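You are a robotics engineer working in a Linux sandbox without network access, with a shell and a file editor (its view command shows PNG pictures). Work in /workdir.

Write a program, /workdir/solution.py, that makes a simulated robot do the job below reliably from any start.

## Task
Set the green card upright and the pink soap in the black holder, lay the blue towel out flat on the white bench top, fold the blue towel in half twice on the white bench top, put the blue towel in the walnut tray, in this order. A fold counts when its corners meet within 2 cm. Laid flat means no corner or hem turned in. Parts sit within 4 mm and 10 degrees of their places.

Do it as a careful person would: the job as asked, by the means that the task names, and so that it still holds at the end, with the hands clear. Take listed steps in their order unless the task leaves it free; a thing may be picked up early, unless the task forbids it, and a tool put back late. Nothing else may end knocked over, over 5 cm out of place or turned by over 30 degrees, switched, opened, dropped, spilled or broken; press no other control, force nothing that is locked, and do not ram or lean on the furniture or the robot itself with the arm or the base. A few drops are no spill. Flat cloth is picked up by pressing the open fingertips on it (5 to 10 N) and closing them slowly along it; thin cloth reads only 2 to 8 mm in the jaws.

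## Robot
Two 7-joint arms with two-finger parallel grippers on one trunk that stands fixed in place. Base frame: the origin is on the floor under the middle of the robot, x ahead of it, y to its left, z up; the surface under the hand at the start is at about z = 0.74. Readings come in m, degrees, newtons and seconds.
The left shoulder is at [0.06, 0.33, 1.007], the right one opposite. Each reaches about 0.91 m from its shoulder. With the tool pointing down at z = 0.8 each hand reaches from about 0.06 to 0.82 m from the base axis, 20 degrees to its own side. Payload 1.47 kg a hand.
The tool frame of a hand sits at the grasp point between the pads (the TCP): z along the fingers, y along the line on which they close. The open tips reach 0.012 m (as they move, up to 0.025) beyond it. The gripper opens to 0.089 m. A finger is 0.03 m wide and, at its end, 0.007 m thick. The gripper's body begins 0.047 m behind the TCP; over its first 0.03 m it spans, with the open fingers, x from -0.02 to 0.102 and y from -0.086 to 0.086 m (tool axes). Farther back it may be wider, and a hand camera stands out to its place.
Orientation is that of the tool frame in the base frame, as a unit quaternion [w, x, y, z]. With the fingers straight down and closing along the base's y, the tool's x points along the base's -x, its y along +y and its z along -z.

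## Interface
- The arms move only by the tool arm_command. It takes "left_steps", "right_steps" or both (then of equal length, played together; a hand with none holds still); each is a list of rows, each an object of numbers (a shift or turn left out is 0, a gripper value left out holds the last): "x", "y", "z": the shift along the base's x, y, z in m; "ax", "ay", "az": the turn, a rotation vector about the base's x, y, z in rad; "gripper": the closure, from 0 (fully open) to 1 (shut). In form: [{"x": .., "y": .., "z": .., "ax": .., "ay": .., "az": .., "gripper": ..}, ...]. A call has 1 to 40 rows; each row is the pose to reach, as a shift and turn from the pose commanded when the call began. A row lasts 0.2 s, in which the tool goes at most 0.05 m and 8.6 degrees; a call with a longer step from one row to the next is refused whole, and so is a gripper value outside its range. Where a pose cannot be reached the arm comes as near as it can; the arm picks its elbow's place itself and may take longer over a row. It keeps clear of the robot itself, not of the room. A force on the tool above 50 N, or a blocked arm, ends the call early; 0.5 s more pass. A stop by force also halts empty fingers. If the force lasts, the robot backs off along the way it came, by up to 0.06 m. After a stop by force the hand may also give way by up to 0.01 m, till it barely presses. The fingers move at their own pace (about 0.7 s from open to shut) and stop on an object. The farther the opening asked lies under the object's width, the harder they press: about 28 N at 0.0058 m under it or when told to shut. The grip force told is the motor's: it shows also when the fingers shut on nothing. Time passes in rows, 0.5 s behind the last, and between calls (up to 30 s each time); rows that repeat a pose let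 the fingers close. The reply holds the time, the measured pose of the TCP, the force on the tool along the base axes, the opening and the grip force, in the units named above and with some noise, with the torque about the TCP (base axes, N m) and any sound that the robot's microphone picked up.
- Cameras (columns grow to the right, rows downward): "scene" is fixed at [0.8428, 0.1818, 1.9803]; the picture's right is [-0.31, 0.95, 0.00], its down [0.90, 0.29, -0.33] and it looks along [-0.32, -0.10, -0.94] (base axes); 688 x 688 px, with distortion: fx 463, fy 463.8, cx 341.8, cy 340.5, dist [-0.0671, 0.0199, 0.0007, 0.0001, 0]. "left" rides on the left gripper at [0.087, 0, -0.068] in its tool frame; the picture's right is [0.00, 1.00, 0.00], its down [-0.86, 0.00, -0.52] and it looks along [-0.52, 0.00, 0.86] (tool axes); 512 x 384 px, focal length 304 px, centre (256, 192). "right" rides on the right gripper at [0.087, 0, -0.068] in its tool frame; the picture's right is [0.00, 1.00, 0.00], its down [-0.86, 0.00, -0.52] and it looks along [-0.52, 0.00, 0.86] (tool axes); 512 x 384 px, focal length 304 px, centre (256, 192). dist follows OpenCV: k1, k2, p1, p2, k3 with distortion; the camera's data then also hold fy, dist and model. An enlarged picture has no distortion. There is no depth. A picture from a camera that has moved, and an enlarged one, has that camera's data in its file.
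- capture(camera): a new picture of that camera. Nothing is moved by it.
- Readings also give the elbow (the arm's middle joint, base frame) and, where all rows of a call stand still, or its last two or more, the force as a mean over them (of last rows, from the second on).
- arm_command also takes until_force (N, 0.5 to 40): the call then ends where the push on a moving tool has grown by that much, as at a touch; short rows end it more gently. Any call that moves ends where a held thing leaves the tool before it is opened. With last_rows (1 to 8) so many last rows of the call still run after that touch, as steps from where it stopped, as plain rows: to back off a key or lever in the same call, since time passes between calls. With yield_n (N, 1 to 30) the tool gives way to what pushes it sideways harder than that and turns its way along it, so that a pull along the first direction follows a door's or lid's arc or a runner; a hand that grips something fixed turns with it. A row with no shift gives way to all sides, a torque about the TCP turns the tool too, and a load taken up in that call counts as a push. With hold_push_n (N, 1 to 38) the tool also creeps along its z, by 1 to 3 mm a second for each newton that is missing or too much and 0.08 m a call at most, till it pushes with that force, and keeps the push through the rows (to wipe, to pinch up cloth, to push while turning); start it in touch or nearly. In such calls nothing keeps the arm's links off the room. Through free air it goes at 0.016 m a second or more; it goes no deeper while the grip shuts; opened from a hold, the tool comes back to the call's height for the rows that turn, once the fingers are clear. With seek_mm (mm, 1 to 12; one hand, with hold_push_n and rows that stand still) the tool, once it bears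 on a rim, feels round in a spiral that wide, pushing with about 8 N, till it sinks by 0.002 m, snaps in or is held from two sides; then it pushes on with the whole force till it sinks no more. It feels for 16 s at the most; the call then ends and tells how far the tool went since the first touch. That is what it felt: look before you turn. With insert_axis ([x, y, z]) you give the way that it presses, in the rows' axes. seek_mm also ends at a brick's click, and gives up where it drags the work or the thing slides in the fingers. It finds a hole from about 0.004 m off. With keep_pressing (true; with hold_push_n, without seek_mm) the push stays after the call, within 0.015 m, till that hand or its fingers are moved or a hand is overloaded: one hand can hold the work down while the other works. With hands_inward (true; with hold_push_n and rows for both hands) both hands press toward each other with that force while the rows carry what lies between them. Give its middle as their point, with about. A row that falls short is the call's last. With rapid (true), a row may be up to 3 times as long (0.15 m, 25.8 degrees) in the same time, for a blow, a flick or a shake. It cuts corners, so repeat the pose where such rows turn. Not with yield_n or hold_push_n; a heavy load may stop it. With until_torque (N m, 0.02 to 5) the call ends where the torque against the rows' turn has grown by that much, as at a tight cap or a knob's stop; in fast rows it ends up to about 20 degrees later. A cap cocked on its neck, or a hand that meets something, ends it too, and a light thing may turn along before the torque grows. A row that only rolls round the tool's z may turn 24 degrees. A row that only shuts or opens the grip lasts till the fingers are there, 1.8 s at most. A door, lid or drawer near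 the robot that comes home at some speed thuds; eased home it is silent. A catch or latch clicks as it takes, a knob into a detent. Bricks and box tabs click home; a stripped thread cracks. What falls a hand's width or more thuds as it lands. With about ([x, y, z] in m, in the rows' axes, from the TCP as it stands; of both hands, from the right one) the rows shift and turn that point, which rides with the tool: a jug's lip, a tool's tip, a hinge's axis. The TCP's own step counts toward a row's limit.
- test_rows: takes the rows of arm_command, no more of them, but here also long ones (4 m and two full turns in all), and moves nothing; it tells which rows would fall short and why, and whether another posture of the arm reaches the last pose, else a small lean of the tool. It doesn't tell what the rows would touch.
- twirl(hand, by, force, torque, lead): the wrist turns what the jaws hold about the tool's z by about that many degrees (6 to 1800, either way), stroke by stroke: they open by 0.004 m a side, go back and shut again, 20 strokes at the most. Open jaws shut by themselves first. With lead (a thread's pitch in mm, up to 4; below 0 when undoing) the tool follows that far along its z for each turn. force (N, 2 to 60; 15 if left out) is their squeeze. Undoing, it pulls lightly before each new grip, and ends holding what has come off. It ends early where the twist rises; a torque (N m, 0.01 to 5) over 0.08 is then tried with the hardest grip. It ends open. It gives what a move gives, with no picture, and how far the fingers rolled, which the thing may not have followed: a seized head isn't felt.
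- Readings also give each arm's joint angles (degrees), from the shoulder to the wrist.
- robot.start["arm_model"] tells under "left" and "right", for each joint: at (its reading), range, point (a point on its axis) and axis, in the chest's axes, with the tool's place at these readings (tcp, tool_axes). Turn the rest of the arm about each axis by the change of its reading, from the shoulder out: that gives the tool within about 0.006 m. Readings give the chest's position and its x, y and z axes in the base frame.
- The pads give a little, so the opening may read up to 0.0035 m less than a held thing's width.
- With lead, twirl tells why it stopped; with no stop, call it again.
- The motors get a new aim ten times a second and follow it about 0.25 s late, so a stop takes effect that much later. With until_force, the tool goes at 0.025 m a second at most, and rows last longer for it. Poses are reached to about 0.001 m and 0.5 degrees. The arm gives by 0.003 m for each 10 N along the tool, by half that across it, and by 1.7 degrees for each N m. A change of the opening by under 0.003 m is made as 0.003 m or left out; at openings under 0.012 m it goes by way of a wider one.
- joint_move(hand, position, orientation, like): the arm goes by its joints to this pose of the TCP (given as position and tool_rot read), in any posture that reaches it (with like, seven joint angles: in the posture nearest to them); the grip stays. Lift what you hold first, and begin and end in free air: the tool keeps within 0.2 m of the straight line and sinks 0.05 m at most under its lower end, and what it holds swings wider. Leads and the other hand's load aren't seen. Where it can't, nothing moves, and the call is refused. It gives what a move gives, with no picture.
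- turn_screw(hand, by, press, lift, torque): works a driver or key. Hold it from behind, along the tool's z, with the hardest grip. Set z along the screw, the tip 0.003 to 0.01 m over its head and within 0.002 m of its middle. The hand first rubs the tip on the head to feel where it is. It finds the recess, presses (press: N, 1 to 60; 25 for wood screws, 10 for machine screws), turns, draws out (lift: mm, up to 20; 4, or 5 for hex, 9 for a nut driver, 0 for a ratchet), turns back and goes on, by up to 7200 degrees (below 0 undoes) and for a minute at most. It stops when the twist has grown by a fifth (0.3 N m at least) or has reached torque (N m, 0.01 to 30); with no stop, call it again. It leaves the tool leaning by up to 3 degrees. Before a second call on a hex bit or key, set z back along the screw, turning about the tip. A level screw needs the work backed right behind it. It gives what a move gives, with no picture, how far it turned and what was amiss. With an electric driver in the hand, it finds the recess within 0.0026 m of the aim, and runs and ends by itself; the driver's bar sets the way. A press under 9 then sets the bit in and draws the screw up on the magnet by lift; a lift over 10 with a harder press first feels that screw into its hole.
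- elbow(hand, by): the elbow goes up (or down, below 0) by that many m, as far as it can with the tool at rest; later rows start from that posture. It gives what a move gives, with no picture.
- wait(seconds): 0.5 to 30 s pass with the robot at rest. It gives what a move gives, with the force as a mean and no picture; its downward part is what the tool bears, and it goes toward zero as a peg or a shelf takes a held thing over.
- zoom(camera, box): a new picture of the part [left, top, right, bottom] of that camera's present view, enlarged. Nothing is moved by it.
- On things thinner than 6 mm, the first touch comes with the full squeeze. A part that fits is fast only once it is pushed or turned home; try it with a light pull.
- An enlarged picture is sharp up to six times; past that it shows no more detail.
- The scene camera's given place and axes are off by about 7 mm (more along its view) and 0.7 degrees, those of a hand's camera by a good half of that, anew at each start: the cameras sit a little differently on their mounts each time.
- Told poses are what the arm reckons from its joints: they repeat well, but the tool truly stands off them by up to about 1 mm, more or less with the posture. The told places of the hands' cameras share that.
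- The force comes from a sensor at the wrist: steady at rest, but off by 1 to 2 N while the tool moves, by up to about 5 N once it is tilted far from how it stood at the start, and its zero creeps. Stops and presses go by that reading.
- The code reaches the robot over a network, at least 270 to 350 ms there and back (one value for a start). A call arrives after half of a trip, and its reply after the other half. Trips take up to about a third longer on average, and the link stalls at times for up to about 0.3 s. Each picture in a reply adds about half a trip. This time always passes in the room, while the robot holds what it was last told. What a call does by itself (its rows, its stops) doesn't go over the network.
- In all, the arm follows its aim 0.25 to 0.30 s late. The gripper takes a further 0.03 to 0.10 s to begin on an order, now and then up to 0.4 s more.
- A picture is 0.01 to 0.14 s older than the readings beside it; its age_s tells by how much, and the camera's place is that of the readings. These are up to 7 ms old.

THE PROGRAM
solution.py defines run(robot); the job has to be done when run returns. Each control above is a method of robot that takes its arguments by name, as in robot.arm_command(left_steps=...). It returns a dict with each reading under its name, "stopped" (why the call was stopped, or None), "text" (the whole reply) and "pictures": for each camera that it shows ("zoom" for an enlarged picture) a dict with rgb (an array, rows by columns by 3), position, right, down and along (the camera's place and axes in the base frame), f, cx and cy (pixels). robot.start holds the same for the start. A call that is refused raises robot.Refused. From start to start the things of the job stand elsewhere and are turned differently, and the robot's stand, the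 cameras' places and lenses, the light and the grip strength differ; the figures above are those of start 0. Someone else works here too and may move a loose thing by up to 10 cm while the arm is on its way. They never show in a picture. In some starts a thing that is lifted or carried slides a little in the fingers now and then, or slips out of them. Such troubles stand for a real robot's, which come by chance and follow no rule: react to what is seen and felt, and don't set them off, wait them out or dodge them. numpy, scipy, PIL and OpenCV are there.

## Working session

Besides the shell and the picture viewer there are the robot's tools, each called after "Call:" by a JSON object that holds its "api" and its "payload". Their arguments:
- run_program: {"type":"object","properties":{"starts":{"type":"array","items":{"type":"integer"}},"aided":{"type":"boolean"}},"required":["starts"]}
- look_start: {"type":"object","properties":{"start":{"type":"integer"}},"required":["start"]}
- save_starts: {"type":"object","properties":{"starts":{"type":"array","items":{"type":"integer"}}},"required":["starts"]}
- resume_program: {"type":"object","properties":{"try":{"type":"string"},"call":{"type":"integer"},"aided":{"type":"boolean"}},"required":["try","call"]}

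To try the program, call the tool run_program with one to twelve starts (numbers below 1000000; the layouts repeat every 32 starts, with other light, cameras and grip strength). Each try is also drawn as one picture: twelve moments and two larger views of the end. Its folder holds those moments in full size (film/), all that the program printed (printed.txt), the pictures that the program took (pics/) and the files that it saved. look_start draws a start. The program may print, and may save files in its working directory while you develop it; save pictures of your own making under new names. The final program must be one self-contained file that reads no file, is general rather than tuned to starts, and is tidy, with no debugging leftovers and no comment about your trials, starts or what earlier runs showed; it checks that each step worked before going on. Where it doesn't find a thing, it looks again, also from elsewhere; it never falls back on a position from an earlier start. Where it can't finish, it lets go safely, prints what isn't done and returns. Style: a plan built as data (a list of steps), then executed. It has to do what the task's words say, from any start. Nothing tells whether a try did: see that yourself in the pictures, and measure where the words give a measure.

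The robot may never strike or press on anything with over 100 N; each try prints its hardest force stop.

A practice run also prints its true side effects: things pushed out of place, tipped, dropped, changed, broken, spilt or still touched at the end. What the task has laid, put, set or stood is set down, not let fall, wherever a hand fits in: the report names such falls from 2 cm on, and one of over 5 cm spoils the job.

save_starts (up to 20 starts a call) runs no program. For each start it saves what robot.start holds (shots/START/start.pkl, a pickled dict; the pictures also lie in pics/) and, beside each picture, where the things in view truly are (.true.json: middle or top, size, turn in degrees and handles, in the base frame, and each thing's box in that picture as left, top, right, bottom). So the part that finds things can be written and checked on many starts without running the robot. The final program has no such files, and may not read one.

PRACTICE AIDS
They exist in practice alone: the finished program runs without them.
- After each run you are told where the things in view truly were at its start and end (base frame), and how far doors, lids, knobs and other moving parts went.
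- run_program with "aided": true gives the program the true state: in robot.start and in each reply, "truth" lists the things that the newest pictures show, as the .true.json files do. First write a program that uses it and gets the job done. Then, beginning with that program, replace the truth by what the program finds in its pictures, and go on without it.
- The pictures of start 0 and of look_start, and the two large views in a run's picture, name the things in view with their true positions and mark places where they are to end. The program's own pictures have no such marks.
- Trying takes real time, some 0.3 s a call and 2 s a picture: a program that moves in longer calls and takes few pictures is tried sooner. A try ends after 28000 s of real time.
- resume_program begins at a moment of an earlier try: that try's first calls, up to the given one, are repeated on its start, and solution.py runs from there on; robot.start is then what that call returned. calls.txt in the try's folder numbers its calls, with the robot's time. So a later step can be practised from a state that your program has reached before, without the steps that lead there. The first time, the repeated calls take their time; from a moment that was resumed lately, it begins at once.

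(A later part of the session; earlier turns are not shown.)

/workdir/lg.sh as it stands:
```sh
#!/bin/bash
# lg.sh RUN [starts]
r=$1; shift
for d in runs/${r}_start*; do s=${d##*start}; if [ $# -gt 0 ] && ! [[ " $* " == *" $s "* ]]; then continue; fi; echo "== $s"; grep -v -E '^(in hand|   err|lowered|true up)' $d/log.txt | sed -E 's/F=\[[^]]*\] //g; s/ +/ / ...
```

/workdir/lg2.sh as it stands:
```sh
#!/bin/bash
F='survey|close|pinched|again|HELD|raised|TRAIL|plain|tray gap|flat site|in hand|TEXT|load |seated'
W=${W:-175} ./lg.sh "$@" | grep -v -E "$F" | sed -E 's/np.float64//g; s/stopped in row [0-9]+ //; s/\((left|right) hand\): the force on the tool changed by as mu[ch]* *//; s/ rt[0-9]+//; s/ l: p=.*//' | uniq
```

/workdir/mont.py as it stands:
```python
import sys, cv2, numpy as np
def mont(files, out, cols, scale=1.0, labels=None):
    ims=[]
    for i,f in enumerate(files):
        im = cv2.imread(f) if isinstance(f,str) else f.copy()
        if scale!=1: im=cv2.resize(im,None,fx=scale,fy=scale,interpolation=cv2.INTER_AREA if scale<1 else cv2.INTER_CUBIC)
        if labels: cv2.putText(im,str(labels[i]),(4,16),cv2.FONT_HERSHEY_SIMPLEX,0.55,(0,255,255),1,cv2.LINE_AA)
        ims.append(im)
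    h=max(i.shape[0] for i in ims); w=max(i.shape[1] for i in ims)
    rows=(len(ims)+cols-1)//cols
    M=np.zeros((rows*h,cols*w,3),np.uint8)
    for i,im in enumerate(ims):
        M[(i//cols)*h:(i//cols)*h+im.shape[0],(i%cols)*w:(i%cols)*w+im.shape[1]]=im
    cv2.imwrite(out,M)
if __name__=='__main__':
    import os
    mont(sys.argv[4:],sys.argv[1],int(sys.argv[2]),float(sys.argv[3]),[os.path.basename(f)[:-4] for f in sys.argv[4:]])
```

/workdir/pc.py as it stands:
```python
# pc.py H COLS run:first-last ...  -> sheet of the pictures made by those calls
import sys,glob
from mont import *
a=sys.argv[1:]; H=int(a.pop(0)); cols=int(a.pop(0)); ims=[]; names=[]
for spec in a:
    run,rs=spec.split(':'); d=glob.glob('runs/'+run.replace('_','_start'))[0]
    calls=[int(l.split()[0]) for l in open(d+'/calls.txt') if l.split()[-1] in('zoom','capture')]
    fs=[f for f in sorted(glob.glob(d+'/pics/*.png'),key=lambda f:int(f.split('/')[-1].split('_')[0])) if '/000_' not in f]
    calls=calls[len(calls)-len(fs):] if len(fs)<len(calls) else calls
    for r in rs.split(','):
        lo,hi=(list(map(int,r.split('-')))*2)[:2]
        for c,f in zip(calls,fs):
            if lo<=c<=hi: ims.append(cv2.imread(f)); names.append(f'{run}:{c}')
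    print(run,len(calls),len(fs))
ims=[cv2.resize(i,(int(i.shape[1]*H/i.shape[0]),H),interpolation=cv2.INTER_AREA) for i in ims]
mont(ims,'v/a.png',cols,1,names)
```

```bash
cd /workdir && W=190 ./lg2.sh 138 132 138 | grep -v -E "^ ?(pair|second [0-9]|true up|lowered)" | cut -c1-190
```

```text
== 132
[0] CK 0 STEP 0 get ready
[24] CK 14 STEP 1 set the green card upright in the 
[83] CK 45 STEP 2 set the pink soap in the black hol
[128] CK 68 STEP 3 lay the blue towel out flat
[134] look 71 area 0.30 open 0.31 | 2.8 #3 d7 | 4.5 #2 d4
[159] look 81 area 0.28 open 0.29 | 0.1 #1 d6 | 1.4 #1 d123
[182.2] stretched 0.436
 wide right left {'left': ((0.5), [0.59, -0.13], 50), 'right': ((1.8), [0.58, -0.01], -60)}
[203] look 96 area 0.37 open 0.38 | 0.3 #2 d6 | 4.0 #0 d8
[203] look 97 area 0.37 open 0.38 | 0.3 #2 d6 | 3.9 #3 d8 | 4.0 #0 d9
[214] look 100 area 0.37 open 0.37 | 4.1 #2 d6
[234.2] stretched 0.362
 wide right right {'left': ((0.4), [0.56, -0.1], 50), 'right': ((0.6), [0.52, -0.05], -120)}
[255] look 115 area 0.39 open 0.39 | 0.1 #3 d5 | 1.8 #0 d6 | 2.3 #2 d5 | 5.6 #1 d8
[280.3] trouble (left hand): the held thing left the tool stopped in row 9 (left hand): the held thing left the tool; the comman
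[295] look 131 area 0.32 open 0.35 | 0.2 #1 d7
[318.7] stretched 0.333
 wide left right {'left': ((0.3), [0.52, -0.1], 40), 'right': ((0.4), [0.52, -0.06], -120)}
[337] look 146 area 0.30 open 0.32 | 0.1 #0 d7 | 5.7 #1 d57 | 5.9 #3 d131
[356.4] stretched 0.261
[372] look 162 area 1.02 open 1.0 | 0.0 #3 d9 | 0.0 #0 d13 | 0.1 #2 d8 | 0.1 #1 d13
 flat? [-1. 2. -9. 3. -5. 3.] 1.007 1.021
 TRUE open 1.0 top 0.748
[372] CK 162 STEP 4 fold the blue towel in half
[372] look 163 area 1.02 open 1.0 | 0.0 #3 d9 | 0.1 #0 d12 | 0.1 #2 d8 | 0.1 #1 d13
 pull -0.1 0.0
 layers 177 left est [[0, 1], [-2, 4], [-2, 4]] 4.9 | true [[1, -2]] SPREAD 2.2 top err [-1, -4]
 skew [ 0. -0.7] [-0.5 -3.7] [0. 0.7]
[411] look 181 area 0.52 open 0.51 | 0.0 #2 d11 | 0.0 #3 d12 | 0.0 #1 d221 | 0.1 #0 d213
 sides [299.5 221.6 293.9 220.9] filled 1.023 yaw -1 [ 0.527 -0.076]
[411] TRUE top-base L,R [[1, -2], [11, 2]] z [3, 4, 10, 13] open 0.51
 layers 182 scene est [[1, 0], [1, 0], [2, 2]] 2.6 | true [[11, 2]] SPREAD 11.2 top err [-1, -12]
 layers 183 scene est [[1, -1], [0, 1], [0, 1]] 1.9 | true [[1, -2]] SPREAD 2.2 top err [1, -10]
[411] look 184 area 0.52 open 0.51 | 0.0 #3 d12 | 0.0 #1 d220 | 0.0 #2 d11 | 0.3 #0 d214
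[411] look 185 area 0.52 open 0.51 | 0.0 #2 d11 | 0.0 #3 d12 | 0.0 #1 d221 | 0.2 #0 d213
 second fold [((5.8), {'right': (0.022,), 'left': (0, 0)}, {'right': 180, 'left': 180})]
 OVER rel [[1, -2], [-4, -70], [6, -69]] z [4, 10, 58, 65] hands [[-18, -67], [-191, -70]] seen [1.0, -2.0] base [637.0, 81.0] [0.0084, 0.0087]
 layers 199 right est [[11, 16], [9, 18], [9, 18]] 20.2 | true [[2, -2], [5, -1], [-2, -21]] SPREAD 21.5 top err [-7, 2]
 overhang 0.0 [-10.8 -17.4] [0. 0.5]
[454] look 203 area 0.26 open 0.27 | 0.1 #0 d142 | 0.3 #0 d255 | 3.1 #2 d10 | 4.8 #0 d216
 layers 205 left est [[12, 14], [11, 18], [11, 18]] 20.7 | true [[2, -2], [5, -1], [-3, -21]] SPREAD 21.5 top err [-6, 1]
[464] look 207 area 0.27 open 0.27 | 0.1 #0 d142 | 0.2 #0 d255 | 3.1 #3 d8
[464] look 208 area 0.27 open 0.27 | 0.1 #0 d141 | 0.3 #0 d254 | 3.2 #2 d9 | 3.3 #0 d217
 carrier [((19.655496986560056), 'left', 180), ((16.566243632213272), 'right', 180)]
[491] look 219 area 0.25 open 0.26 | 1.0 #0 d145 | 1.3 #0 d250 | 2.3 #0 d218 | 4.8 #0 d10
 layers 221 right est [[8, 14], [8, 14], [7, 15]] 16.6 | true [[1, -1], [4, 1], [0, -17]] SPREAD 18.7 top err [-6, 2]
[501] look 223 area 0.25 open 0.26 | 0.4 #0 d251 | 1.5 #0 d145 | 2.3 #0 d220 | 4.3 #2 d9
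[501] look 224 area 0.25 open 0.26 | 1.0 #0 d251 | 1.0 #0 d145 | 2.2 #0 d219 | 3.1 #2 d9
 carrier [((19.8008893825405), 'left', 180), ((16.36589269206509), 'right', 180)]
[525] look 234 area 0.25 open 0.25 | 0.8 #1 d219 | 2.4 #0 d144 | 3.2 #0 d8 | 5.6 #0 d250
 layers 236 right est [[6, 13], [6, 13], [4, 14]] 14.9 | true [[1, 0], [5, 0], [2, -17]] SPREAD 17.5 top err [-6, 3]
[534] look 240 area 0.25 open 0.25 | 1.0 #1 d218 | 1.6 #0 d252 | 3.2 #0 d8 | 3.3 #0 d144
 sides [139. 200.3 146.9 221.6] filled 1.071 yaw -4 [ 0.513 -0.163]
[534] TRUE layers [[0, 0], [1, 0], [5, 0], [2, -17]] z [3, 9, 21, 28] # [1, 2, 3, 0] SPREAD 17.5 open 0.25 top 0.782
[534] CK 240 STEP 6 put the blue towel in the walnut t
[534] look 241 area 0.25 open 0.25 | 0.9 #1 d219 | 2.4 #0 d144 | 3.2 #0 d8 | 4.4 #0 d249
 carrier [((103.35933577476933), 'left', 180), ((23.406046688616676), 'right', 180)]
[562] look 253 area 0.25 open 0.25 | 1.6 #0 d257 | 3.1 #0 d5 | 5.0 #1 d212
 layers 255 right est [[5, 12], [4, 14], [2, 15]] 14.8 | true [[4, 2], [10, 2], [9, -14]] SPREAD 17.1 top err [-6, 2]
[570] look 260 area 0.25 open 0.25 | 1.9 #0 d258 | 3.1 #0 d4 | 3.4 #1 d212
 over the rim -2.9
FAILED put the blue towel in the walnut tray
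[570] look 261 area 0.25 open 0.25 | 3.1 #0 d4 | 3.2 #0 d257 | 3.3 #1 d213
 sides [135.4 207.1 144.7 221.1] filled 1.090 yaw -12 [ 0.431 -0.449]
[570] TRUE layers [[0, 0], [4, 2], [10, 2], [9, -14]] z [8, 14, 26, 33] # [1, 2, 3, 0] SPREAD 17.1 open 0.25 top 0.788
[570] CK 261 STEP 6 put the blue towel in the walnut t
[570] look 262 area 0.25 open 0.25 | 3.1 #0 d3 | 3.3 #1 d213 | 3.9 #0 d258
 carrier [((523.1468379417188), 'left', 180), ((47.13351539952258), 'right', 180)]
[598] look 273 area 0.21 open 0.22 | 0.6 #3 d7 | 1.3 #0 d204 | 2.3 #1 d207 | 3.1 #1 d50
 layers 275 right est [[15, -26], [1, 0], [-1, 1]] 31.8 | true [[8, 48], [9, 78], [4, 97]] SPREAD 97.3 top err [-8, 5]
[606] look 280 area 0.21 open 0.22 | 1.2 #3 d6 | 1.2 #0 d204 | 3.2 #1 d51
 over the rim -36.1
[606] look 281 area 0.21 open 0.22 | 1.2 #3 d7 | 1.8 #0 d205 | 2.9 #1 d50 | 4.3 #1 d205
 sides [128.7 207.1 127. 206.2] filled 1.025 yaw -12 [ 0.455 -0.381]
[606] TRUE layers [[0, 0], [8, 48], [10, 78], [5, 97]] z [7, 8, 8, 36] # [1, 2, 3, 0] SPREAD 97.3 open 0.22 top 0.791
FAILED put the blue towel in the walnut tray
[606] look 282 area 0.21 open 0.22 | 0.8 #3 d5 | 1.6 #0 d204 | 2.5 #1 d207 | 2.6 #1 d51
 sides [130.6 206.9 128.5 206.7] filled 1.020 yaw -12 [ 0.454 -0.382]
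[606] TRUE layers [[0, 0], [8, 48], [10, 78], [5, 97]] z [7, 8, 8, 36] # [1, 2, 3, 0] SPREAD 97.3 open 0.22 top 0.791
[606] look 283 area 0.21 open 0.22 | 0.2 #3 d4 | 1.8 #0 d207 | 3.5 #1 d53 | 4.4 #1 d208
 sides [130.5 209. 128.9 208.5] filled 1.023 yaw -12 [ 0.453 -0.384]
[606] TRUE layers [[0, 0], [8, 48], [10, 78], [5, 97]] z [7, 8, 8, 36] # [1, 2, 3, 0] SPREAD 97.3 open 0.22 top 0.791
[606] look 284 area 0.22 open 0.22 | 0.9 #3 d3 | 1.6 #0 d207 | 2.2 #1 d210 | 3.3 #1 d55
 flat? [-161. -227. -164. -228. -278. -281.] 0.985 1.023
[606] TRUE layers [[0, 0], [8, 48], [10, 78], [5, 97]] z [7, 8, 8, 36] # [1, 2, 3, 0] SPREAD 97.3 open 0.22 top 0.791
[606] CK 284 STEP 3 lay the blue towel out flat
[606] look 285 area 0.21 open 0.22 | 1.2 #0 d206 | 2.9 #1 d53 | 3.2 #3 d6 | 3.9 #1 d206
 layers 286 scene est [[1, 3], [1, 5], [-1, 6]] 6.4 | true [[8, 48], [10, 78], [5, 97]] SPREAD 97.3 top err [2, -22]
[642] look 295 area 0.39 open 0.41 | 0.2 #2 d9 | 1.1 #3 d10 | 5.5 #1 d12
[668.6] stretched 0.395
[668.6] trouble the fingers hold no cloth
[684] look 311 area 0.41 open 0.42 | 0.1 #1 d11 | 4.5 #0 d65
[705.5] stretched 0.500
 wide right left {'left': ((0.1), [0.58, -0.08], 10), 'right': ((0.2), [0.57, -0.03], -10)}
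[719] look 325 area 0.59 open 0.59 | 0.1 #0 d9 | 2.2 #3 d10
[749.7] stretched 0.206
 turned right
[771] look 344 area 0.56 open 0.56 | 0.0 #3 d7 | 2.7 #0 d46
 flat? [-129. -119. -27. -87. -137. -128.] 0.985 1.049
[771] TRUE top-base L,R [[305, 50], [232, -125]] z [10, 29, 3, 3] open 0.56
FAILED lay the blue towel out flat
[771] CK 344 STEP 3 lay the blue towel out flat
[771] look 345 area 0.56 open 0.56 | 0.1 #3 d7 | 2.6 #0 d46
[800] look 355 area 0.48 open 0.47 | 4.8 #1 d10
[822.2] stretched 0.433
 wide right right {'left': ((0.5), [0.56, -0.13], 50), 'right': ((2.5), [0.52, -0.02], -120)}
[842] look 370 area 0.38 open 0.4 | 0.2 #0 d8
[855] look 374 area 0.37 open 0.39 | 0.7 #0 d148 | 3.0 #1 d10
[878.9] stretched 0.443
 wide right right {'left': ((0.1), [0.59, -0.07], 10), 'right': ((0.2), [0.46, -0.01], 180)}
[895] look 389 area 0.74 open 0.73 | 0.0 #1 d7 | 0.0 #2 d11
[916.5] stretched 0.254
[936] look 407 area 1.03 open 1.0 | 0.0 #1 d7 | 0.1 #0 d9 | 0.2 #2 d12 | 0.2 #3 d12
 flat? [ 1. -2. -1. 2. 4. -4.] 1.0 1.028
 TRUE open 1.0 top 0.75
[936] CK 407 STEP 4 fold the blue towel in half
STOPPED
== 138
[0] CK 0 STEP 0 get ready
[21] CK 13 STEP 1 set the green card upright in the 
[77] CK 44 STEP 2 set the pink soap in the black hol
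TROUBLE the pink soap does not sit well in the hand
FAILED set the pink soap in the black holder
[94] CK 53 STEP 2 set the pink soap in the black hol
TROUBLE the pink soap is not in the hand
FAILED set the pink soap in the black holder
[105] CK 61 STEP 2 set the pink soap in the black hol
[144] CK 83 STEP 3 lay the blue towel out flat
[149] look 86 area 0.29 open 0.29 | 0.8 #2 d6 | 5.8 #2 d126
[174] look 95 area 0.41 open 0.42 | 0.2 #0 d64 | 4.3 #3 d3
[196.4] stretched 0.460
 wide left left {'left': ((0.5), [0.48, 0.13], 170), 'right': ((0.1), [0.55, 0.24], 0)}
[214] look 110 area 0.52 open 0.52 | 0.2 #1 d5 | 0.3 #3 d5 | 5.3 #0 d72 | 5.4 #0 d4
[237.4] stretched 0.213
 turned left
[259] look 128 area 0.48 open 0.5 | 2.9 #3 d5 | 3.0 #0 d5
 flat? [-212. -35. -34. -61. -119. -104.] 0.985 0.995
[259] TRUE top-base L,R [[-303, -66], [-391, 92]] z [9, 3, 3, 3] open 0.5
FAILED lay the blue towel out flat
[259] CK 128 STEP 3 lay the blue towel out flat
[259] look 129 area 0.49 open 0.5 | 2.8 #3 d6 | 3.0 #0 d5
[293] look 140 area 0.35 open 0.38 | 0.6 #2 d7 | 0.8 #3 d4 | 4.2 #1 d78
[313.9] stretched 0.447
 wide left right {'left': ((0.5), [0.48, 0.12], 170), 'right': ((0.1), [0.55, 0.23], 0)}
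[333] look 154 area 0.77 open 0.76 | 0.0 #0 d6 | 0.0 #3 d6
[363.7] stretched 0.217
 turned left
[383] look 172 area 0.89 open 0.9 | 0.0 #1 d8 | 0.1 #0 d6 | 0.1 #3 d3 | 1.0 #2 d4
 flat? [ 3. -75. -15. -4. -7. -69.] 0.985 1.05
 TRUE open 0.9 top 0.767
FAILED lay the blue towel out flat
[383] CK 172 STEP 3 lay the blue towel out flat
[383] look 173 area 0.89 open 0.9 | 0.0 #1 d8 | 0.1 #0 d6 | 0.2 #3 d4 | 1.0 #2 d3
[412.3] stretched 0.264
[433] look 191 area 1.00 open 1.0 | 0.0 #3 d5 | 0.0 #0 d4 | 0.0 #1 d4 | 0.4 #2 d6
 flat? [-2. 10. -5. 3. -4. 11.] 0.987 1.026
 TRUE open 1.0 top 0.75
[433] CK 191 STEP 4 fold the blue towel in half
[433] look 192 area 1.00 open 1.0 | 0.0 #3 d5 | 0.0 #0 d4 | 0.0 #1 d3 | 0.3 #2 d6
 pull -0.14 0.0
 layers 206 left est [[0, 5], [0, 7], [-2, 8]] 8.1 | true [[0, -4]] SPREAD 4.1 top err [0, -4]
 skew [ 0. -4.2] [-2.2 -7.2] [0. 0.6]
[471] look 210 area 0.50 open 0.52 | 0.0 #2 d214 | 0.0 #3 d5 | 0.0 #2 d4 | 0.1 #0 d211
 sides [294.3 214.9 292.4 215.6] filled 1.035 yaw -8 [0.534 0.194]
[471] TRUE top-base L,R [[0, -4], [4, 2]] z [3, 6, 12, 18] open 0.52
 layers 211 scene est [[-2, -1], [1, 1], [1, 1]] 3.9 | true [[4, 2]] SPREAD 4.1 top err [2, -1]
 layers 212 scene est [[2, 1], [1, 2], [1, 2]] 2.6 | true [[0, -4]] SPREAD 4.1 top err [2, -3]
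[471] look 213 area 0.50 open 0.52 | 0.0 #0 d211 | 0.0 #3 d5 | 0.0 #2 d4 | 0.0 #2 d214
[471] look 214 area 0.50 open 0.52 | 0.0 #0 d211 | 0.0 #2 d214 | 0.0 #2 d4 | 0.0 #3 d5
 second fold [((5.9), {'left': (0.022,), 'right': (0, 0)}, {'left': 180, 'right': 180})]
 OVER rel [[0, -4], [3, -70], [5, -72]] z [6, 12, 55, 76] hands [[-18, -67], [-186, -69]] seen [2.0, -3.0] base [659.0, 330.0] [0.0108, 0.01]
 layers 228 left est [[7, 19], [7, 20], [7, 20]] 21.4 | true [[0, -4], [5, 0], [2, -22]] SPREAD 22.0 top err [-6, 1]
 overhang 4.9 [ -4.7 -17.7] [2.8 2.7]
[510] look 231 area 0.26 open 0.27 | 0.0 #0 d251 | 0.1 #0 d133 | 2.1 #2 d213 | 3.0 #3 d5
 layers 233 left est [[5, 20], [5, 20], [3, 21]] 20.8 | true [[0, -4], [5, 0], [2, -22]] SPREAD 22.0 top err [-3, 1]
[520] look 236 area 0.26 open 0.27 | 0.0 #0 d253 | 0.1 #0 d133 | 2.7 #2 d215 | 3.0 #3 d4
[520] look 237 area 0.26 open 0.27 | 0.0 #0 d252 | 0.0 #0 d133 | 2.6 #2 d214 | 3.0 #3 d4
 carrier [((18.759881915251086), 'left', 180), ((370.35263298474433), 'right', 180)]
[545] look 247 area 0.25 open 0.26 | 0.6 #0 d129 | 0.9 #0 d248 | 1.8 #1 d212 | 3.0 #3 d5
 layers 249 left est [[3, 18], [2, 20], [0, 20]] 20.3 | true [[1, -3], [7, 1], [7, -21]] SPREAD 22.4 top err [-3, 1]
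[555] look 251 area 0.25 open 0.26 | 0.5 #0 d129 | 1.1 #0 d250 | 2.1 #1 d215 | 3.0 #3 d4
[555] look 252 area 0.25 open 0.26 | 0.5 #0 d129 | 1.2 #0 d249 | 1.8 #1 d213 | 3.0 #3 d5
 carrier [((18.934060473837576), 'left', 180), ((124.21074274599435), 'right', 180)]
[582] look 263 area 0.25 open 0.26 | 0.3 #0 d129 | 2.1 #0 d248 | 2.3 #2 d211 | 3.0 #3 d5
 layers 265 left est [[3, 16], [2, 18], [2, 18]] 17.8 | true [[-1, -2], [7, 2], [7, -18]] SPREAD 19.4 top err [-3, 1]
[591] look 267 area 0.25 open 0.26 | 0.5 #0 d130 | 1.4 #0 d251 | 2.1 #2 d214 | 3.0 #3 d4
[591] look 268 area 0.25 open 0.26 | 0.4 #0 d129 | 2.2 #0 d249 | 2.3 #2 d211 | 3.0 #3 d5
 layers 270 left est [[4, 15], [2, 17], [2, 17]] 16.9 | true [[-1, -2], [7, 2], [7, -18]] SPREAD 19.4 top err [-4, 2]
 layers 275 left est [[0, 15], [-1, 17], [-3, 18]] 18.1 | true [[1, -3], [6, 4], [9, -15]] SPREAD 19.1 top err [-2, 0]
[612] look 279 area 0.25 open 0.27 | 0.0 #0 d131 | 1.5 #0 d255 | 2.2 #1 d211 | 3.1 #3 d6
 sides [139.5 209.7 146.2 219.4] filled 1.073 yaw -10 [0.526 0.13 ]
[612] TRUE layers [[0, 0], [1, -3], [7, 3], [8, -16]] z [3, 9, 17, 23] # [1, 2, 3, 0] SPREAD 19.1 open 0.27 top 0.773
[612] look 280 area 0.26 open 0.27 | 0.0 #0 d132 | 1.5 #0 d257 | 2.3 #1 d214 | 3.1 #3 d5
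 sides [139.8 212.5 146.3 221.3] filled 1.076 yaw -10 [0.524 0.131]
[612] TRUE layers [[0, 0], [1, -3], [7, 3], [8, -16]] z [3, 9, 17, 23] # [1, 2, 3, 0] SPREAD 19.1 open 0.27 top 0.773
[612] look 281 area 0.26 open 0.27 | 0.2 #0 d133 | 1.6 #0 d259 | 2.2 #1 d215 | 3.2 #3 d4
 flat? [-153. -222. -147. -215. -267. -263.] 0.985 1.08
[612] TRUE layers [[0, 0], [1, -3], [7, 3], [8, -16]] z [3, 9, 17, 23] # [1, 2, 3, 0] SPREAD 19.1 open 0.27 top 0.773
[612] CK 281 STEP 3 lay the blue towel out flat
[612] look 282 area 0.26 open 0.27 | 0.0 #0 d132 | 1.6 #0 d257 | 2.3 #1 d213 | 3.1 #3 d5
 layers 283 scene est [[1, 18], [1, 18], [-1, 19]] 18.9 | true [[1, -3], [7, 3], [8, -16]] SPREAD 19.1 top err [1, -2]
[650] look 293 area 0.41 open 0.44 | 0.1 #3 d6 | 0.4 #2 d110 | 4.8 #1 d4
[671.2] stretched 0.383
 wide left right {'left': ((1.1), [0.44, 0.07], 170), 'right': ((0.9), [0.64, 0.19], -20)}
[692] look 307 area 0.94 open 0.94 | 0.0 #1 d5 | 0.1 #3 d5 | 0.1 #2 d6
[719.4] stretched 0.413
 wide left None {'left': ((1.4), [0.44, 0.07], 170), 'right': ((2.1), [0.61, 0.26], -60)}
[742] look 324 area 0.99 open 0.98 | 0.0 #2 d5 | 0.0 #0 d4 | 0.1 #3 d5 | 1.1 #1 d5
[772.5] stretched 0.265
[791] look 343 area 0.99 open 1.0 | 0.0 #0 d5 | 0.0 #2 d5 | 0.1 #3 d6 | 0.3 #1 d3
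 flat? [ 1. 8. -5. -8. -1. -1.] 0.985 1.033
 TRUE open 1.0 top 0.749
[791] CK 343 STEP 4 fold the blue towel in half
[791] look 344 area 0.99 open 1.0 | 0.0 #0 d5 | 0.0 #2 d5 | 0.1 #3 d6 | 0.3 #1 d4
 pull -0.11 0.004
 layers 358 left est [[1, 6], [1, 6], [-1, 7]] 6.9 | true [[-2, -4]] SPREAD 4.5 top err [0, -2]
 skew [ 0. -2.5] [-1.5 -5.5] [0. 1.4]
[831] look 362 area 0.50 open 0.52 | 0.1 #3 d214 | 0.3 #2 d213 | 1.8 #3 d5 | 1.9 #1 d4
 sides [293.1 215.6 288.9 217.5] filled 1.037 yaw -5 [0.527 0.183]
[831] TRUE top-base L,R [[-2, -4], [-1, 1]] z [3, 3, 17, 12] open 0.52
 layers 363 scene est [[2, 0], [4, 1], [4, 3]] 5.4 | true [[-1, 1]] SPREAD 1.4 top err [2, -1]
 layers 364 scene est [[5, 0], [5, 0], [3, 1]] 4.8 | true [[-2, -4]] SPREAD 4.5 top err [1, -2]
STOPPED
```

```bash
cd /workdir && for s in 129 131 133 143 146 148 150 151; do echo == $s; grep -E "STEP|layers .*(left|right)|overhang|skew|TRUE layers|FAILED|TROUBLE|trouble" runs/138_start$s/log.txt | sed -E 's/ +/ /g; s/ rt[0-9]+//; s/ z \[[^S]*SPREAD/ SPREAD/; s/ open.*//; s/ l: p=.*//' | uniq | grep -v -E "STEP [012]" | cut -c1-150; done
```

```text
== 129
[119] CK 65 STEP 3 lay the blue towel out flat
FAILED lay the blue towel out flat
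[244] CK 110 STEP 3 lay the blue towel out flat
[339] CK 144 STEP 4 fold the blue towel in half
 layers 159 left est [[1, 4], [1, 4], [-1, 5]] 5.0 | true [[-1, -2]] SPREAD 2.2 top err [-1, -2]
 skew [0. 2.1] [-2.6 -2.8] [0. 2.1]
[380] CK 166 STEP 5 fold the blue towel in half again
 layers 182 right est [[11, 11], [8, 18], [8, 18]] 20.1 | true [[0, -2], [1, 0], [-5, -18]] SPREAD 19.0 top err [-6, 2]
 overhang 3.9 [-10.7 -14.6] [0.6 3.8]
 layers 187 left est [[14, 12], [9, 18], [8, 19]] 20.2 | true [[0, -2], [1, 0], [-5, -18]] SPREAD 19.0 top err [-5, 2]
 layers 204 left est [[9, 11], [5, 16], [4, 17]] 17.1 | true [[-1, -2], [-1, -17], [2, -2]] SPREAD 17.5 top err [-8, -14]
 layers 219 left est [[6, 10], [6, 12], [1, 15]] 15.1 | true [[0, -2], [3, -2], [2, -16]] SPREAD 16.3 top err [-4, 1]
[503] TRUE layers [[0, 0], [0, -2], [3, -2], [2, -16]] SPREAD 16.3
[503] CK 223 STEP 6 put the blue towel in the walnut t
 layers 238 right est [[8, 6], [8, 6], [3, 9]] 9.9 | true [[0, -3], [2, -2], [-1, -11]] SPREAD 11.2 top err [-5, 1]
[540] TRUE layers [[0, 0], [0, -3], [2, -2], [-1, -11]] SPREAD 11.2
== 131
[131] CK 71 STEP 3 lay the blue towel out flat
FAILED lay the blue towel out flat
[257] CK 119 STEP 3 lay the blue towel out flat
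[354] CK 154 STEP 4 fold the blue towel in half
 layers 169 left est [[2, 2], [2, 2], [0, 3]] 2.9 | true [[-2, -1]] SPREAD 2.2 top err [0, -2]
 skew [ 0. -0.6] [-1.7 -3.6] [0. 0.]
[393] CK 175 STEP 5 fold the blue towel in half again
 layers 191 right est [[8, 11], [1, 20], [-1, 21]] 20.8 | true [[-2, 0], [-2, 3], [-1, -18]] SPREAD 21.0 top err [-6, 1]
 overhang 2.1 [ 0.1 -17.3] [7.7 3.5]
 layers 197 left est [[7, 12], [0, 21], [0, 21]] 20.8 | true [[-2, 0], [-2, 3], [-1, -18]] SPREAD 21.0 top err [-3, 1]
 layers 212 left est [[6, 9], [0, 17], [0, 17]] 16.5 | true [[-2, -1], [-1, 2], [0, -16]] SPREAD 18.0 top err [-4, 0]
 layers 228 right est [[5, 8], [5, 8], [-1, 13]] 12.8 | true [[-3, -1], [-1, 1], [0, -14]] SPREAD 15.0 top err [-4, 1]
[514] TRUE layers [[0, 0], [-3, -1], [-1, 1], [0, -14]] SPREAD 15.0
[514] CK 232 STEP 6 put the blue towel in the walnut t
 layers 246 right est [[9, 1], [5, 8], [5, 8]] 9.1 | true [[-1, -1], [0, 2], [-2, -7]] SPREAD 9.0 top err [-6, 0]
[549] TRUE layers [[0, 0], [-1, -1], [0, 2], [-2, -7]] SPREAD 9.0
== 133
[146] CK 78 STEP 3 lay the blue towel out flat
[374] CK 158 STEP 4 fold the blue towel in half
 layers 173 left est [[0, 5], [-1, 7], [-1, 7]] 6.9 | true [[0, -5]] SPREAD 5.0 top err [0, -3]
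 skew [ 0. -2.6] [-0. -5.6] [0.1 1.3]
[414] CK 179 STEP 5 fold the blue towel in half again
 layers 195 right est [[6, 11], [3, 17], [1, 19]] 18.8 | true [[-1, -5], [1, 1], [2, -20]] SPREAD 21.1 top err [-6, 4]
 overhang 7.1 [ -4.5 -12.2] [1.8 6.5]
 layers 201 left est [[5, 11], [0, 19], [0, 19]] 18.8 | true [[-1, -5], [1, 1], [2, -20]] SPREAD 21.1 top err [-4, 2]
 layers 217 right est [[4, 7], [0, 14], [-1, 15]] 15.1 | true [[-1, -5], [2, 2], [3, -16]] SPREAD 18.2 top err [-2, 3]
[505] TRUE layers [[0, 0], [-1, -5], [2, 2], [3, -16]] SPREAD 18.2
[505] CK 221 STEP 6 put the blue towel in the walnut t
 layers 235 right est [[5, 6], [5, 8], [3, 9]] 10.0 | true [[1, -4], [4, -1], [3, -14]] SPREAD 14.4 top err [-5, 3]
[543] TRUE layers [[0, 0], [1, -4], [4, -1], [3, -14]] SPREAD 14.4
== 143
[116] CK 65 STEP 3 lay the blue towel out flat
[165] CK 85 STEP 4 fold the blue towel in half
 layers 100 left est [[0, -1], [-4, 4], [-5, 5]] 7.9 | true [[2, -2]] SPREAD 2.8 top err [1, -2]
 skew [ 0. -0.3] [ 0.8 -3.3] [1.2 1.6]
[202] CK 106 STEP 5 fold the blue towel in half again
 layers 122 right est [[5, 16], [4, 18], [2, 19]] 18.6 | true [[3, -1], [8, 3], [7, -17]] SPREAD 20.0 top err [-5, 3]
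 overhang 1.2 [ -0.5 -15.7] [4. 2.9]
 layers 128 right est [[5, 15], [4, 17], [4, 17]] 17.7 | true [[3, -1], [8, 2], [7, -18]] SPREAD 20.0 top err [-5, 2]
 layers 144 right est [[4, 12], [4, 13], [4, 13]] 13.9 | true [[3, 0], [9, 3], [8, -13]] SPREAD 16.0 top err [-4, 3]
[292] TRUE layers [[0, 0], [3, 0], [9, 3], [8, -13]] SPREAD 16.0
[292] CK 148 STEP 6 put the blue towel in the walnut t
 layers 162 right est [[7, 6], [7, 6], [5, 8]] 9.3 | true [[3, 1], [9, 4], [7, -6]] SPREAD 10.0 top err [-5, 2]
[327] TRUE layers [[0, 0], [3, 1], [9, 4], [7, -6]] SPREAD 10.0
== 146
TROUBLE the pink soap is not in the hand
FAILED set the pink soap in the black holder
[186] CK 104 STEP 3 lay the blue towel out flat
FAILED lay the blue towel out flat
[311] CK 150 STEP 3 lay the blue towel out flat
FAILED lay the blue towel out flat
[419] CK 193 STEP 3 lay the blue towel out flat
[468] CK 212 STEP 4 fold the blue towel in half
 layers 227 left est [[1, -1], [0, 1], [-2, 2]] 3.8 | true [[0, 1]] SPREAD 1.0 top err [-1, -3]
 skew [0. 0.] [-0.3 -3. ] [0.5 0. ]
[507] CK 233 STEP 5 fold the blue towel in half again
 layers 249 left est [[5, 13], [3, 16], [2, 18]] 17.6 | true [[1, 0], [2, 0], [0, -17]] SPREAD 17.1 top err [-6, 1]
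 overhang 0.3 [ -4.9 -15.2] [0.5 2.3]
 layers 254 left est [[5, 14], [4, 15], [1, 18]] 17.6 | true [[1, 0], [2, 0], [0, -17]] SPREAD 17.1 top err [-4, 0]
 layers 270 left est [[4, 11], [2, 15], [0, 16]] 15.8 | true [[0, 0], [2, 1], [3, -16]] SPREAD 17.0 top err [-5, 1]
 layers 286 left est [[1, 10], [-2, 15], [-2, 15]] 15.2 | true [[0, 1], [2, 1], [6, -14]] SPREAD 16.3 top err [-5, 0]
[637] TRUE layers [[0, 0], [0, 1], [2, 1], [6, -14]] SPREAD 16.3
[637] CK 290 STEP 6 put the blue towel in the walnut t
 layers 304 right est [[0, 11], [-3, 17], [-3, 17]] 16.9 | true [[4, -1], [6, 0], [10, -17]] SPREAD 20.0 top err [-4, 2]
 layers 309 right est [[1, 0], [-5, 12], [-6, 13]] 15.5 | true [[4, 1], [12, -11], [6, 1]] SPREAD 16.2 top err [3, -12]
[684] TRUE layers [[0, 0], [4, 1], [11, -12], [6, 1]] SPREAD 16.2
== 148
TROUBLE the fingers met something beside the pink soap
FAILED set the pink soap in the black holder
[202] CK 107 STEP 3 lay the blue towel out flat
[270.4] trouble the fingers hold no cloth
[516] CK 221 STEP 4 fold the blue towel in half
 layers 236 left est [[0, 4], [-1, 6], [-1, 6]] 5.9 | true [[0, -3]] SPREAD 3.0 top err [0, -2]
 skew [ 0. -2.] [-0.5 -5. ] [0. 0.8]
[564] CK 245 STEP 5 fold the blue towel in half again
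 layers 261 right est [[0, 17], [-1, 19], [-3, 20]] 20.0 | true [[1, -2], [2, 4], [3, -16]] SPREAD 20.0 top err [-2, 3]
 overhang 4.3 [ -0.9 -15.4] [0. 4.3]
 layers 266 left est [[-2, 19], [-2, 19], [-3, 20]] 20.2 | true [[1, -2], [2, 4], [3, -16]] SPREAD 20.0 top err [0, -1]
 layers 282 right est [[-2, 15], [-3, 16], [-3, 16]] 16.6 | true [[1, -2], [2, 3], [4, -14]] SPREAD 17.1 top err [-1, 2]
 layers 297 right est [[-1, 11], [-2, 13], [-4, 14]] 14.3 | true [[1, -2], [3, 2], [5, -12]] SPREAD 14.0 top err [-1, 2]
[692] TRUE layers [[0, 0], [1, -2], [3, 2], [5, -12]] SPREAD 14.0
[692] CK 301 STEP 6 put the blue towel in the walnut t
 layers 315 right est [[4, 7], [3, 8], [3, 8]] 8.6 | true [[4, -1], [7, 0], [6, -8]] SPREAD 10.0 top err [-2, 0]
[730] TRUE layers [[0, 0], [4, -1], [7, 0], [6, -8]] SPREAD 10.0
== 150
[144] CK 78 STEP 3 lay the blue towel out flat
[190.9] trouble the fingers hold no cloth
FAILED lay the blue towel out flat
[375] CK 157 STEP 3 lay the blue towel out flat
[416] CK 176 STEP 4 fold the blue towel in half
 layers 191 left est [[2, 4], [1, 6], [1, 6]] 5.7 | true [[-4, 0]] SPREAD 4.0 top err [0, -5]
 skew [ 0. -1.5] [-2.9 -4.5] [0. 1.1]
[455] CK 197 STEP 5 fold the blue towel in half again
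 layers 213 right est [[9, 16], [9, 16], [0, 23]] 23.0 | true [[-2, 0], [0, 1], [-2, -22]] SPREAD 23.0 top err [-6, 3]
 overhang 8.5 [ -8.6 -13.9] [0.4 9.1]
 layers 219 left est [[8, 15], [3, 20], [2, 22]] 21.9 | true [[-2, 0], [0, 1], [-1, -22]] SPREAD 23.0 top err [-4, 1]
 layers 235 right est [[11, 15], [11, 15], [9, 16]] 18.3 | true [[-3, -1], [-1, -4], [-2, -22]] SPREAD 22.1 top err [-6, 3]
 layers 250 right est [[8, 13], [6, 14], [6, 14]] 15.5 | true [[-3, -2], [0, -4], [0, -19]] SPREAD 19.2 top err [-5, 2]
[585] TRUE layers [[0, 0], [-3, -2], [0, -4], [0, -19]] SPREAD 19.2
[585] CK 254 STEP 6 put the blue towel in the walnut t
 layers 268 right est [[10, 9], [10, 9], [8, 10]] 13.2 | true [[-3, -1], [1, -6], [-3, -15]] SPREAD 14.9 top err [-4, 2]
[621] TRUE layers [[0, 0], [-3, -1], [1, -6], [-3, -15]] SPREAD 14.9
== 151
[128] CK 66 STEP 3 lay the blue towel out flat
FAILED lay the blue towel out flat
[253] CK 112 STEP 3 lay the blue towel out flat
[303] CK 130 STEP 4 fold the blue towel in half
 layers 145 left est [[-1, 0], [-1, 0], [-2, 1]] 2.6 | true [[3, -1]] SPREAD 3.2 top err [2, 2]
 skew [0. 0.] [ 2.2 -2.5] [1.6 0. ]
[350] CK 152 STEP 5 fold the blue towel in half again
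 layers 168 right est [[10, 14], [10, 14], [9, 15]] 17.5 | true [[4, -1], [8, 0], [1, -17]] SPREAD 18.4 top err [-5, 2]
 overhang 0.0 [ -7.8 -14.5] [2.7 0.6]
 layers 174 left est [[9, 14], [7, 16], [7, 16]] 17.5 | true [[4, -1], [8, 0], [1, -17]] SPREAD 18.4 top err [-3, 3]
 layers 190 left est [[6, 11], [6, 13], [4, 13]] 13.9 | true [[1, -3], [5, -2], [1, -17]] SPREAD 17.0 top err [-3, 4]
[441] TRUE layers [[0, 0], [1, -3], [5, -2], [1, -17]] SPREAD 17.0
[441] CK 194 STEP 6 put the blue towel in the walnut t
 layers 208 right est [[4, 14], [4, 14], [3, 15]] 15.2 | true [[1, -4], [8, -1], [6, -18]] SPREAD 19.0 top err [-4, 1]
[479] TRUE layers [[0, 0], [1, -4], [8, -1], [7, -18]] SPREAD 19.0
```

```bash
cd /workdir && grep -n -E "survey|again|carrier|STEP|tray gap" runs/138_start132/log.txt | cut -c1-160 | sed -n 1,60p; ls runs/138_start132/pics | grep png | awk -F_ '$1>235 && $1<300' | tr '\n' ' '
```

```text
1:[0 rt0] CK 0 STEP 0 get ready
2:  survey {'tray': [446, -395], 'card': [490, 273], 'lder': [354, 380], 'soap': [309, 235]}
3:  survey {'tray': [446, -395], 'card': [490, 273], 'lder': [354, 380], 'soap': [309, 235]}
4:[24 rt22] CK 14 STEP 1 set the green card upright in the 
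13:  survey {'tray': [442, -410], 'card': [362, 336], 'lder': [349, 365], 'soap': [305, 220]}
15:[83 rt70] CK 45 STEP 2 set the pink soap in the black hol
21:  survey {'tray': [442, -410], 'card': [362, 337], 'lder': [349, 365], 'soap': [340, 385]}
23:[128 rt108] CK 68 STEP 3 lay the blue towel out flat
25:  tray gap 0.05879417451066182
75:  survey {'tray': [441, -413], 'card': [362, 337], 'lder': [349, 365], 'soap': [340, 385]}
79:[372 rt602] CK 162 STEP 4 fold the blue towel in half
89:  survey {'tray': [442, -416], 'card': [364, 334], 'lder': [351, 362], 'soap': [342, 382]}
96:[411 rt671] CK 183 STEP 5 fold the blue towel in half again
98:  tray gap 0.07197777996001443
113:  carrier [(np.float64(19.655496986560056), 'left', 180), (np.float64(16.566243632213272), 'right', 180)]
119:  carrier [(np.float64(19.8008893825405), 'left', 180), (np.float64(16.36589269206509), 'right', 180)]
123:  survey {'tray': [442, -416], 'card': [364, 334], 'lder': [351, 362], 'soap': [342, 382]}
128:[534 rt836] CK 240 STEP 6 put the blue towel in the walnut t
130:  carrier [(np.float64(103.35933577476933), 'left', 180), (np.float64(23.406046688616676), 'right', 180)]
132:  again walnut tray [0. 1. 0.] False
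135:  survey {'tray': [442, -416], 'card': [364, 333], 'lder': [351, 362], 'soap': [342, 382]}
136:  again walnut tray [-0.  0. -0.] False
144:[570 rt901] CK 261 STEP 6 put the blue towel in the walnut t
146:  carrier [(np.float64(523.1468379417188), 'left', 180), (np.float64(47.13351539952258), 'right', 180)]
148:  again walnut tray [16. 43.  0.] False
151:  survey {'tray': [457, -374], 'card': [364, 333], 'lder': [351, 362], 'soap': [342, 382]}
152:  again walnut tray [-0. -0.  0.] False
171:[606 rt978] CK 284 STEP 3 lay the blue towel out flat
173:  tray gap 0.06136920692650142
203:  survey {'tray': [457, -374], 'card': [364, 333], 'lder': [351, 362], 'soap': [342, 382]}
208:[771 rt1291] CK 344 STEP 3 lay the blue towel out flat
210:  tray gap 0.0613985829478261
242:  survey {'tray': [457, -375], 'card': [364, 334], 'lder': [351, 362], 'soap': [342, 382]}
246:[936 rt1707] CK 407 STEP 4 fold the blue towel in half
238_zoom.png 240_zoom.png 243_zoom.png 244_zoom.png 246_right.png 256_zoom.png 258_zoom.png 260_zoom.png 261_zoom.png 263_right.png 272_zoom.png 274_zoom.png 276_zoom.png 277_zoom.png 278_zoom.png 279_zoom.png 282_right.png 286_zoom.png 292_zoom.png 294_zoom.png 297_zoom.png 298_zoom.png 299_zoom.png 
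```

```bash
cd /workdir && python3 pc.py 330 4 138_132:244-299 && sed -n 128,143p runs/138_start132/log.txt | cut -c1-200
```

```text
138_132 140 140
[534 rt836] CK 240 STEP 6 put the blue towel in the walnut t
[534 rt837] look 241 area 0.25 open 0.25 | 0.9 #1 d219 | 2.4 #0 d144 | 3.2 #0 d8 | 4.4 #0 d249
  carrier [(np.float64(103.35933577476933), 'left', 180), (np.float64(23.406046688616676), 'right', 180)]
[546.5 rt850] pinched lean [14]  l: p=[0.3   0.521 1.   ] F=[0.3 0.8 0.3] o=0.04 r: p=[ 0.521 -0.153  0.752] F=[ 2.3 -0.4 11.4] o=0.0148
  again walnut tray [0. 1. 0.] False
[562 rt890] look 253 area 0.25 open 0.25 | 1.6 #0 d257 | 3.1 #0 d5 | 5.0 #1 d212
  layers 255 right est [[5, 12], [4, 14], [2, 15]] 14.8 | true [[4, 2], [10, 2], [9, -14]] SPREAD 17.1 top err [-6, 2]
  survey {'tray': [442, -416], 'card': [364, 333], 'lder': [351, 362], 'soap': [342, 382]}
  again walnut tray [-0.  0. -0.] False
[570 rt900] look 260 area 0.25 open 0.25 | 1.9 #0 d258 | 3.1 #0 d4 | 3.4 #1 d212
  over the rim -2.9
FAILED put the blue towel in the walnut tray
[570 rt901] look 261 area 0.25 open 0.25 | 3.1 #0 d4 | 3.2 #0 d257 | 3.3 #1 d213
  sides [135.4 207.1 144.7 221.1] filled 1.090 yaw -12 [ 0.431 -0.449]
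[570 rt901] TRUE layers [[0, 0], [4, 2], [10, 2], [9, -14]] z [8, 14, 26, 33] # [1, 2, 3, 0] SPREAD 17.1 open 0.25 top 0.788
  plain True
```

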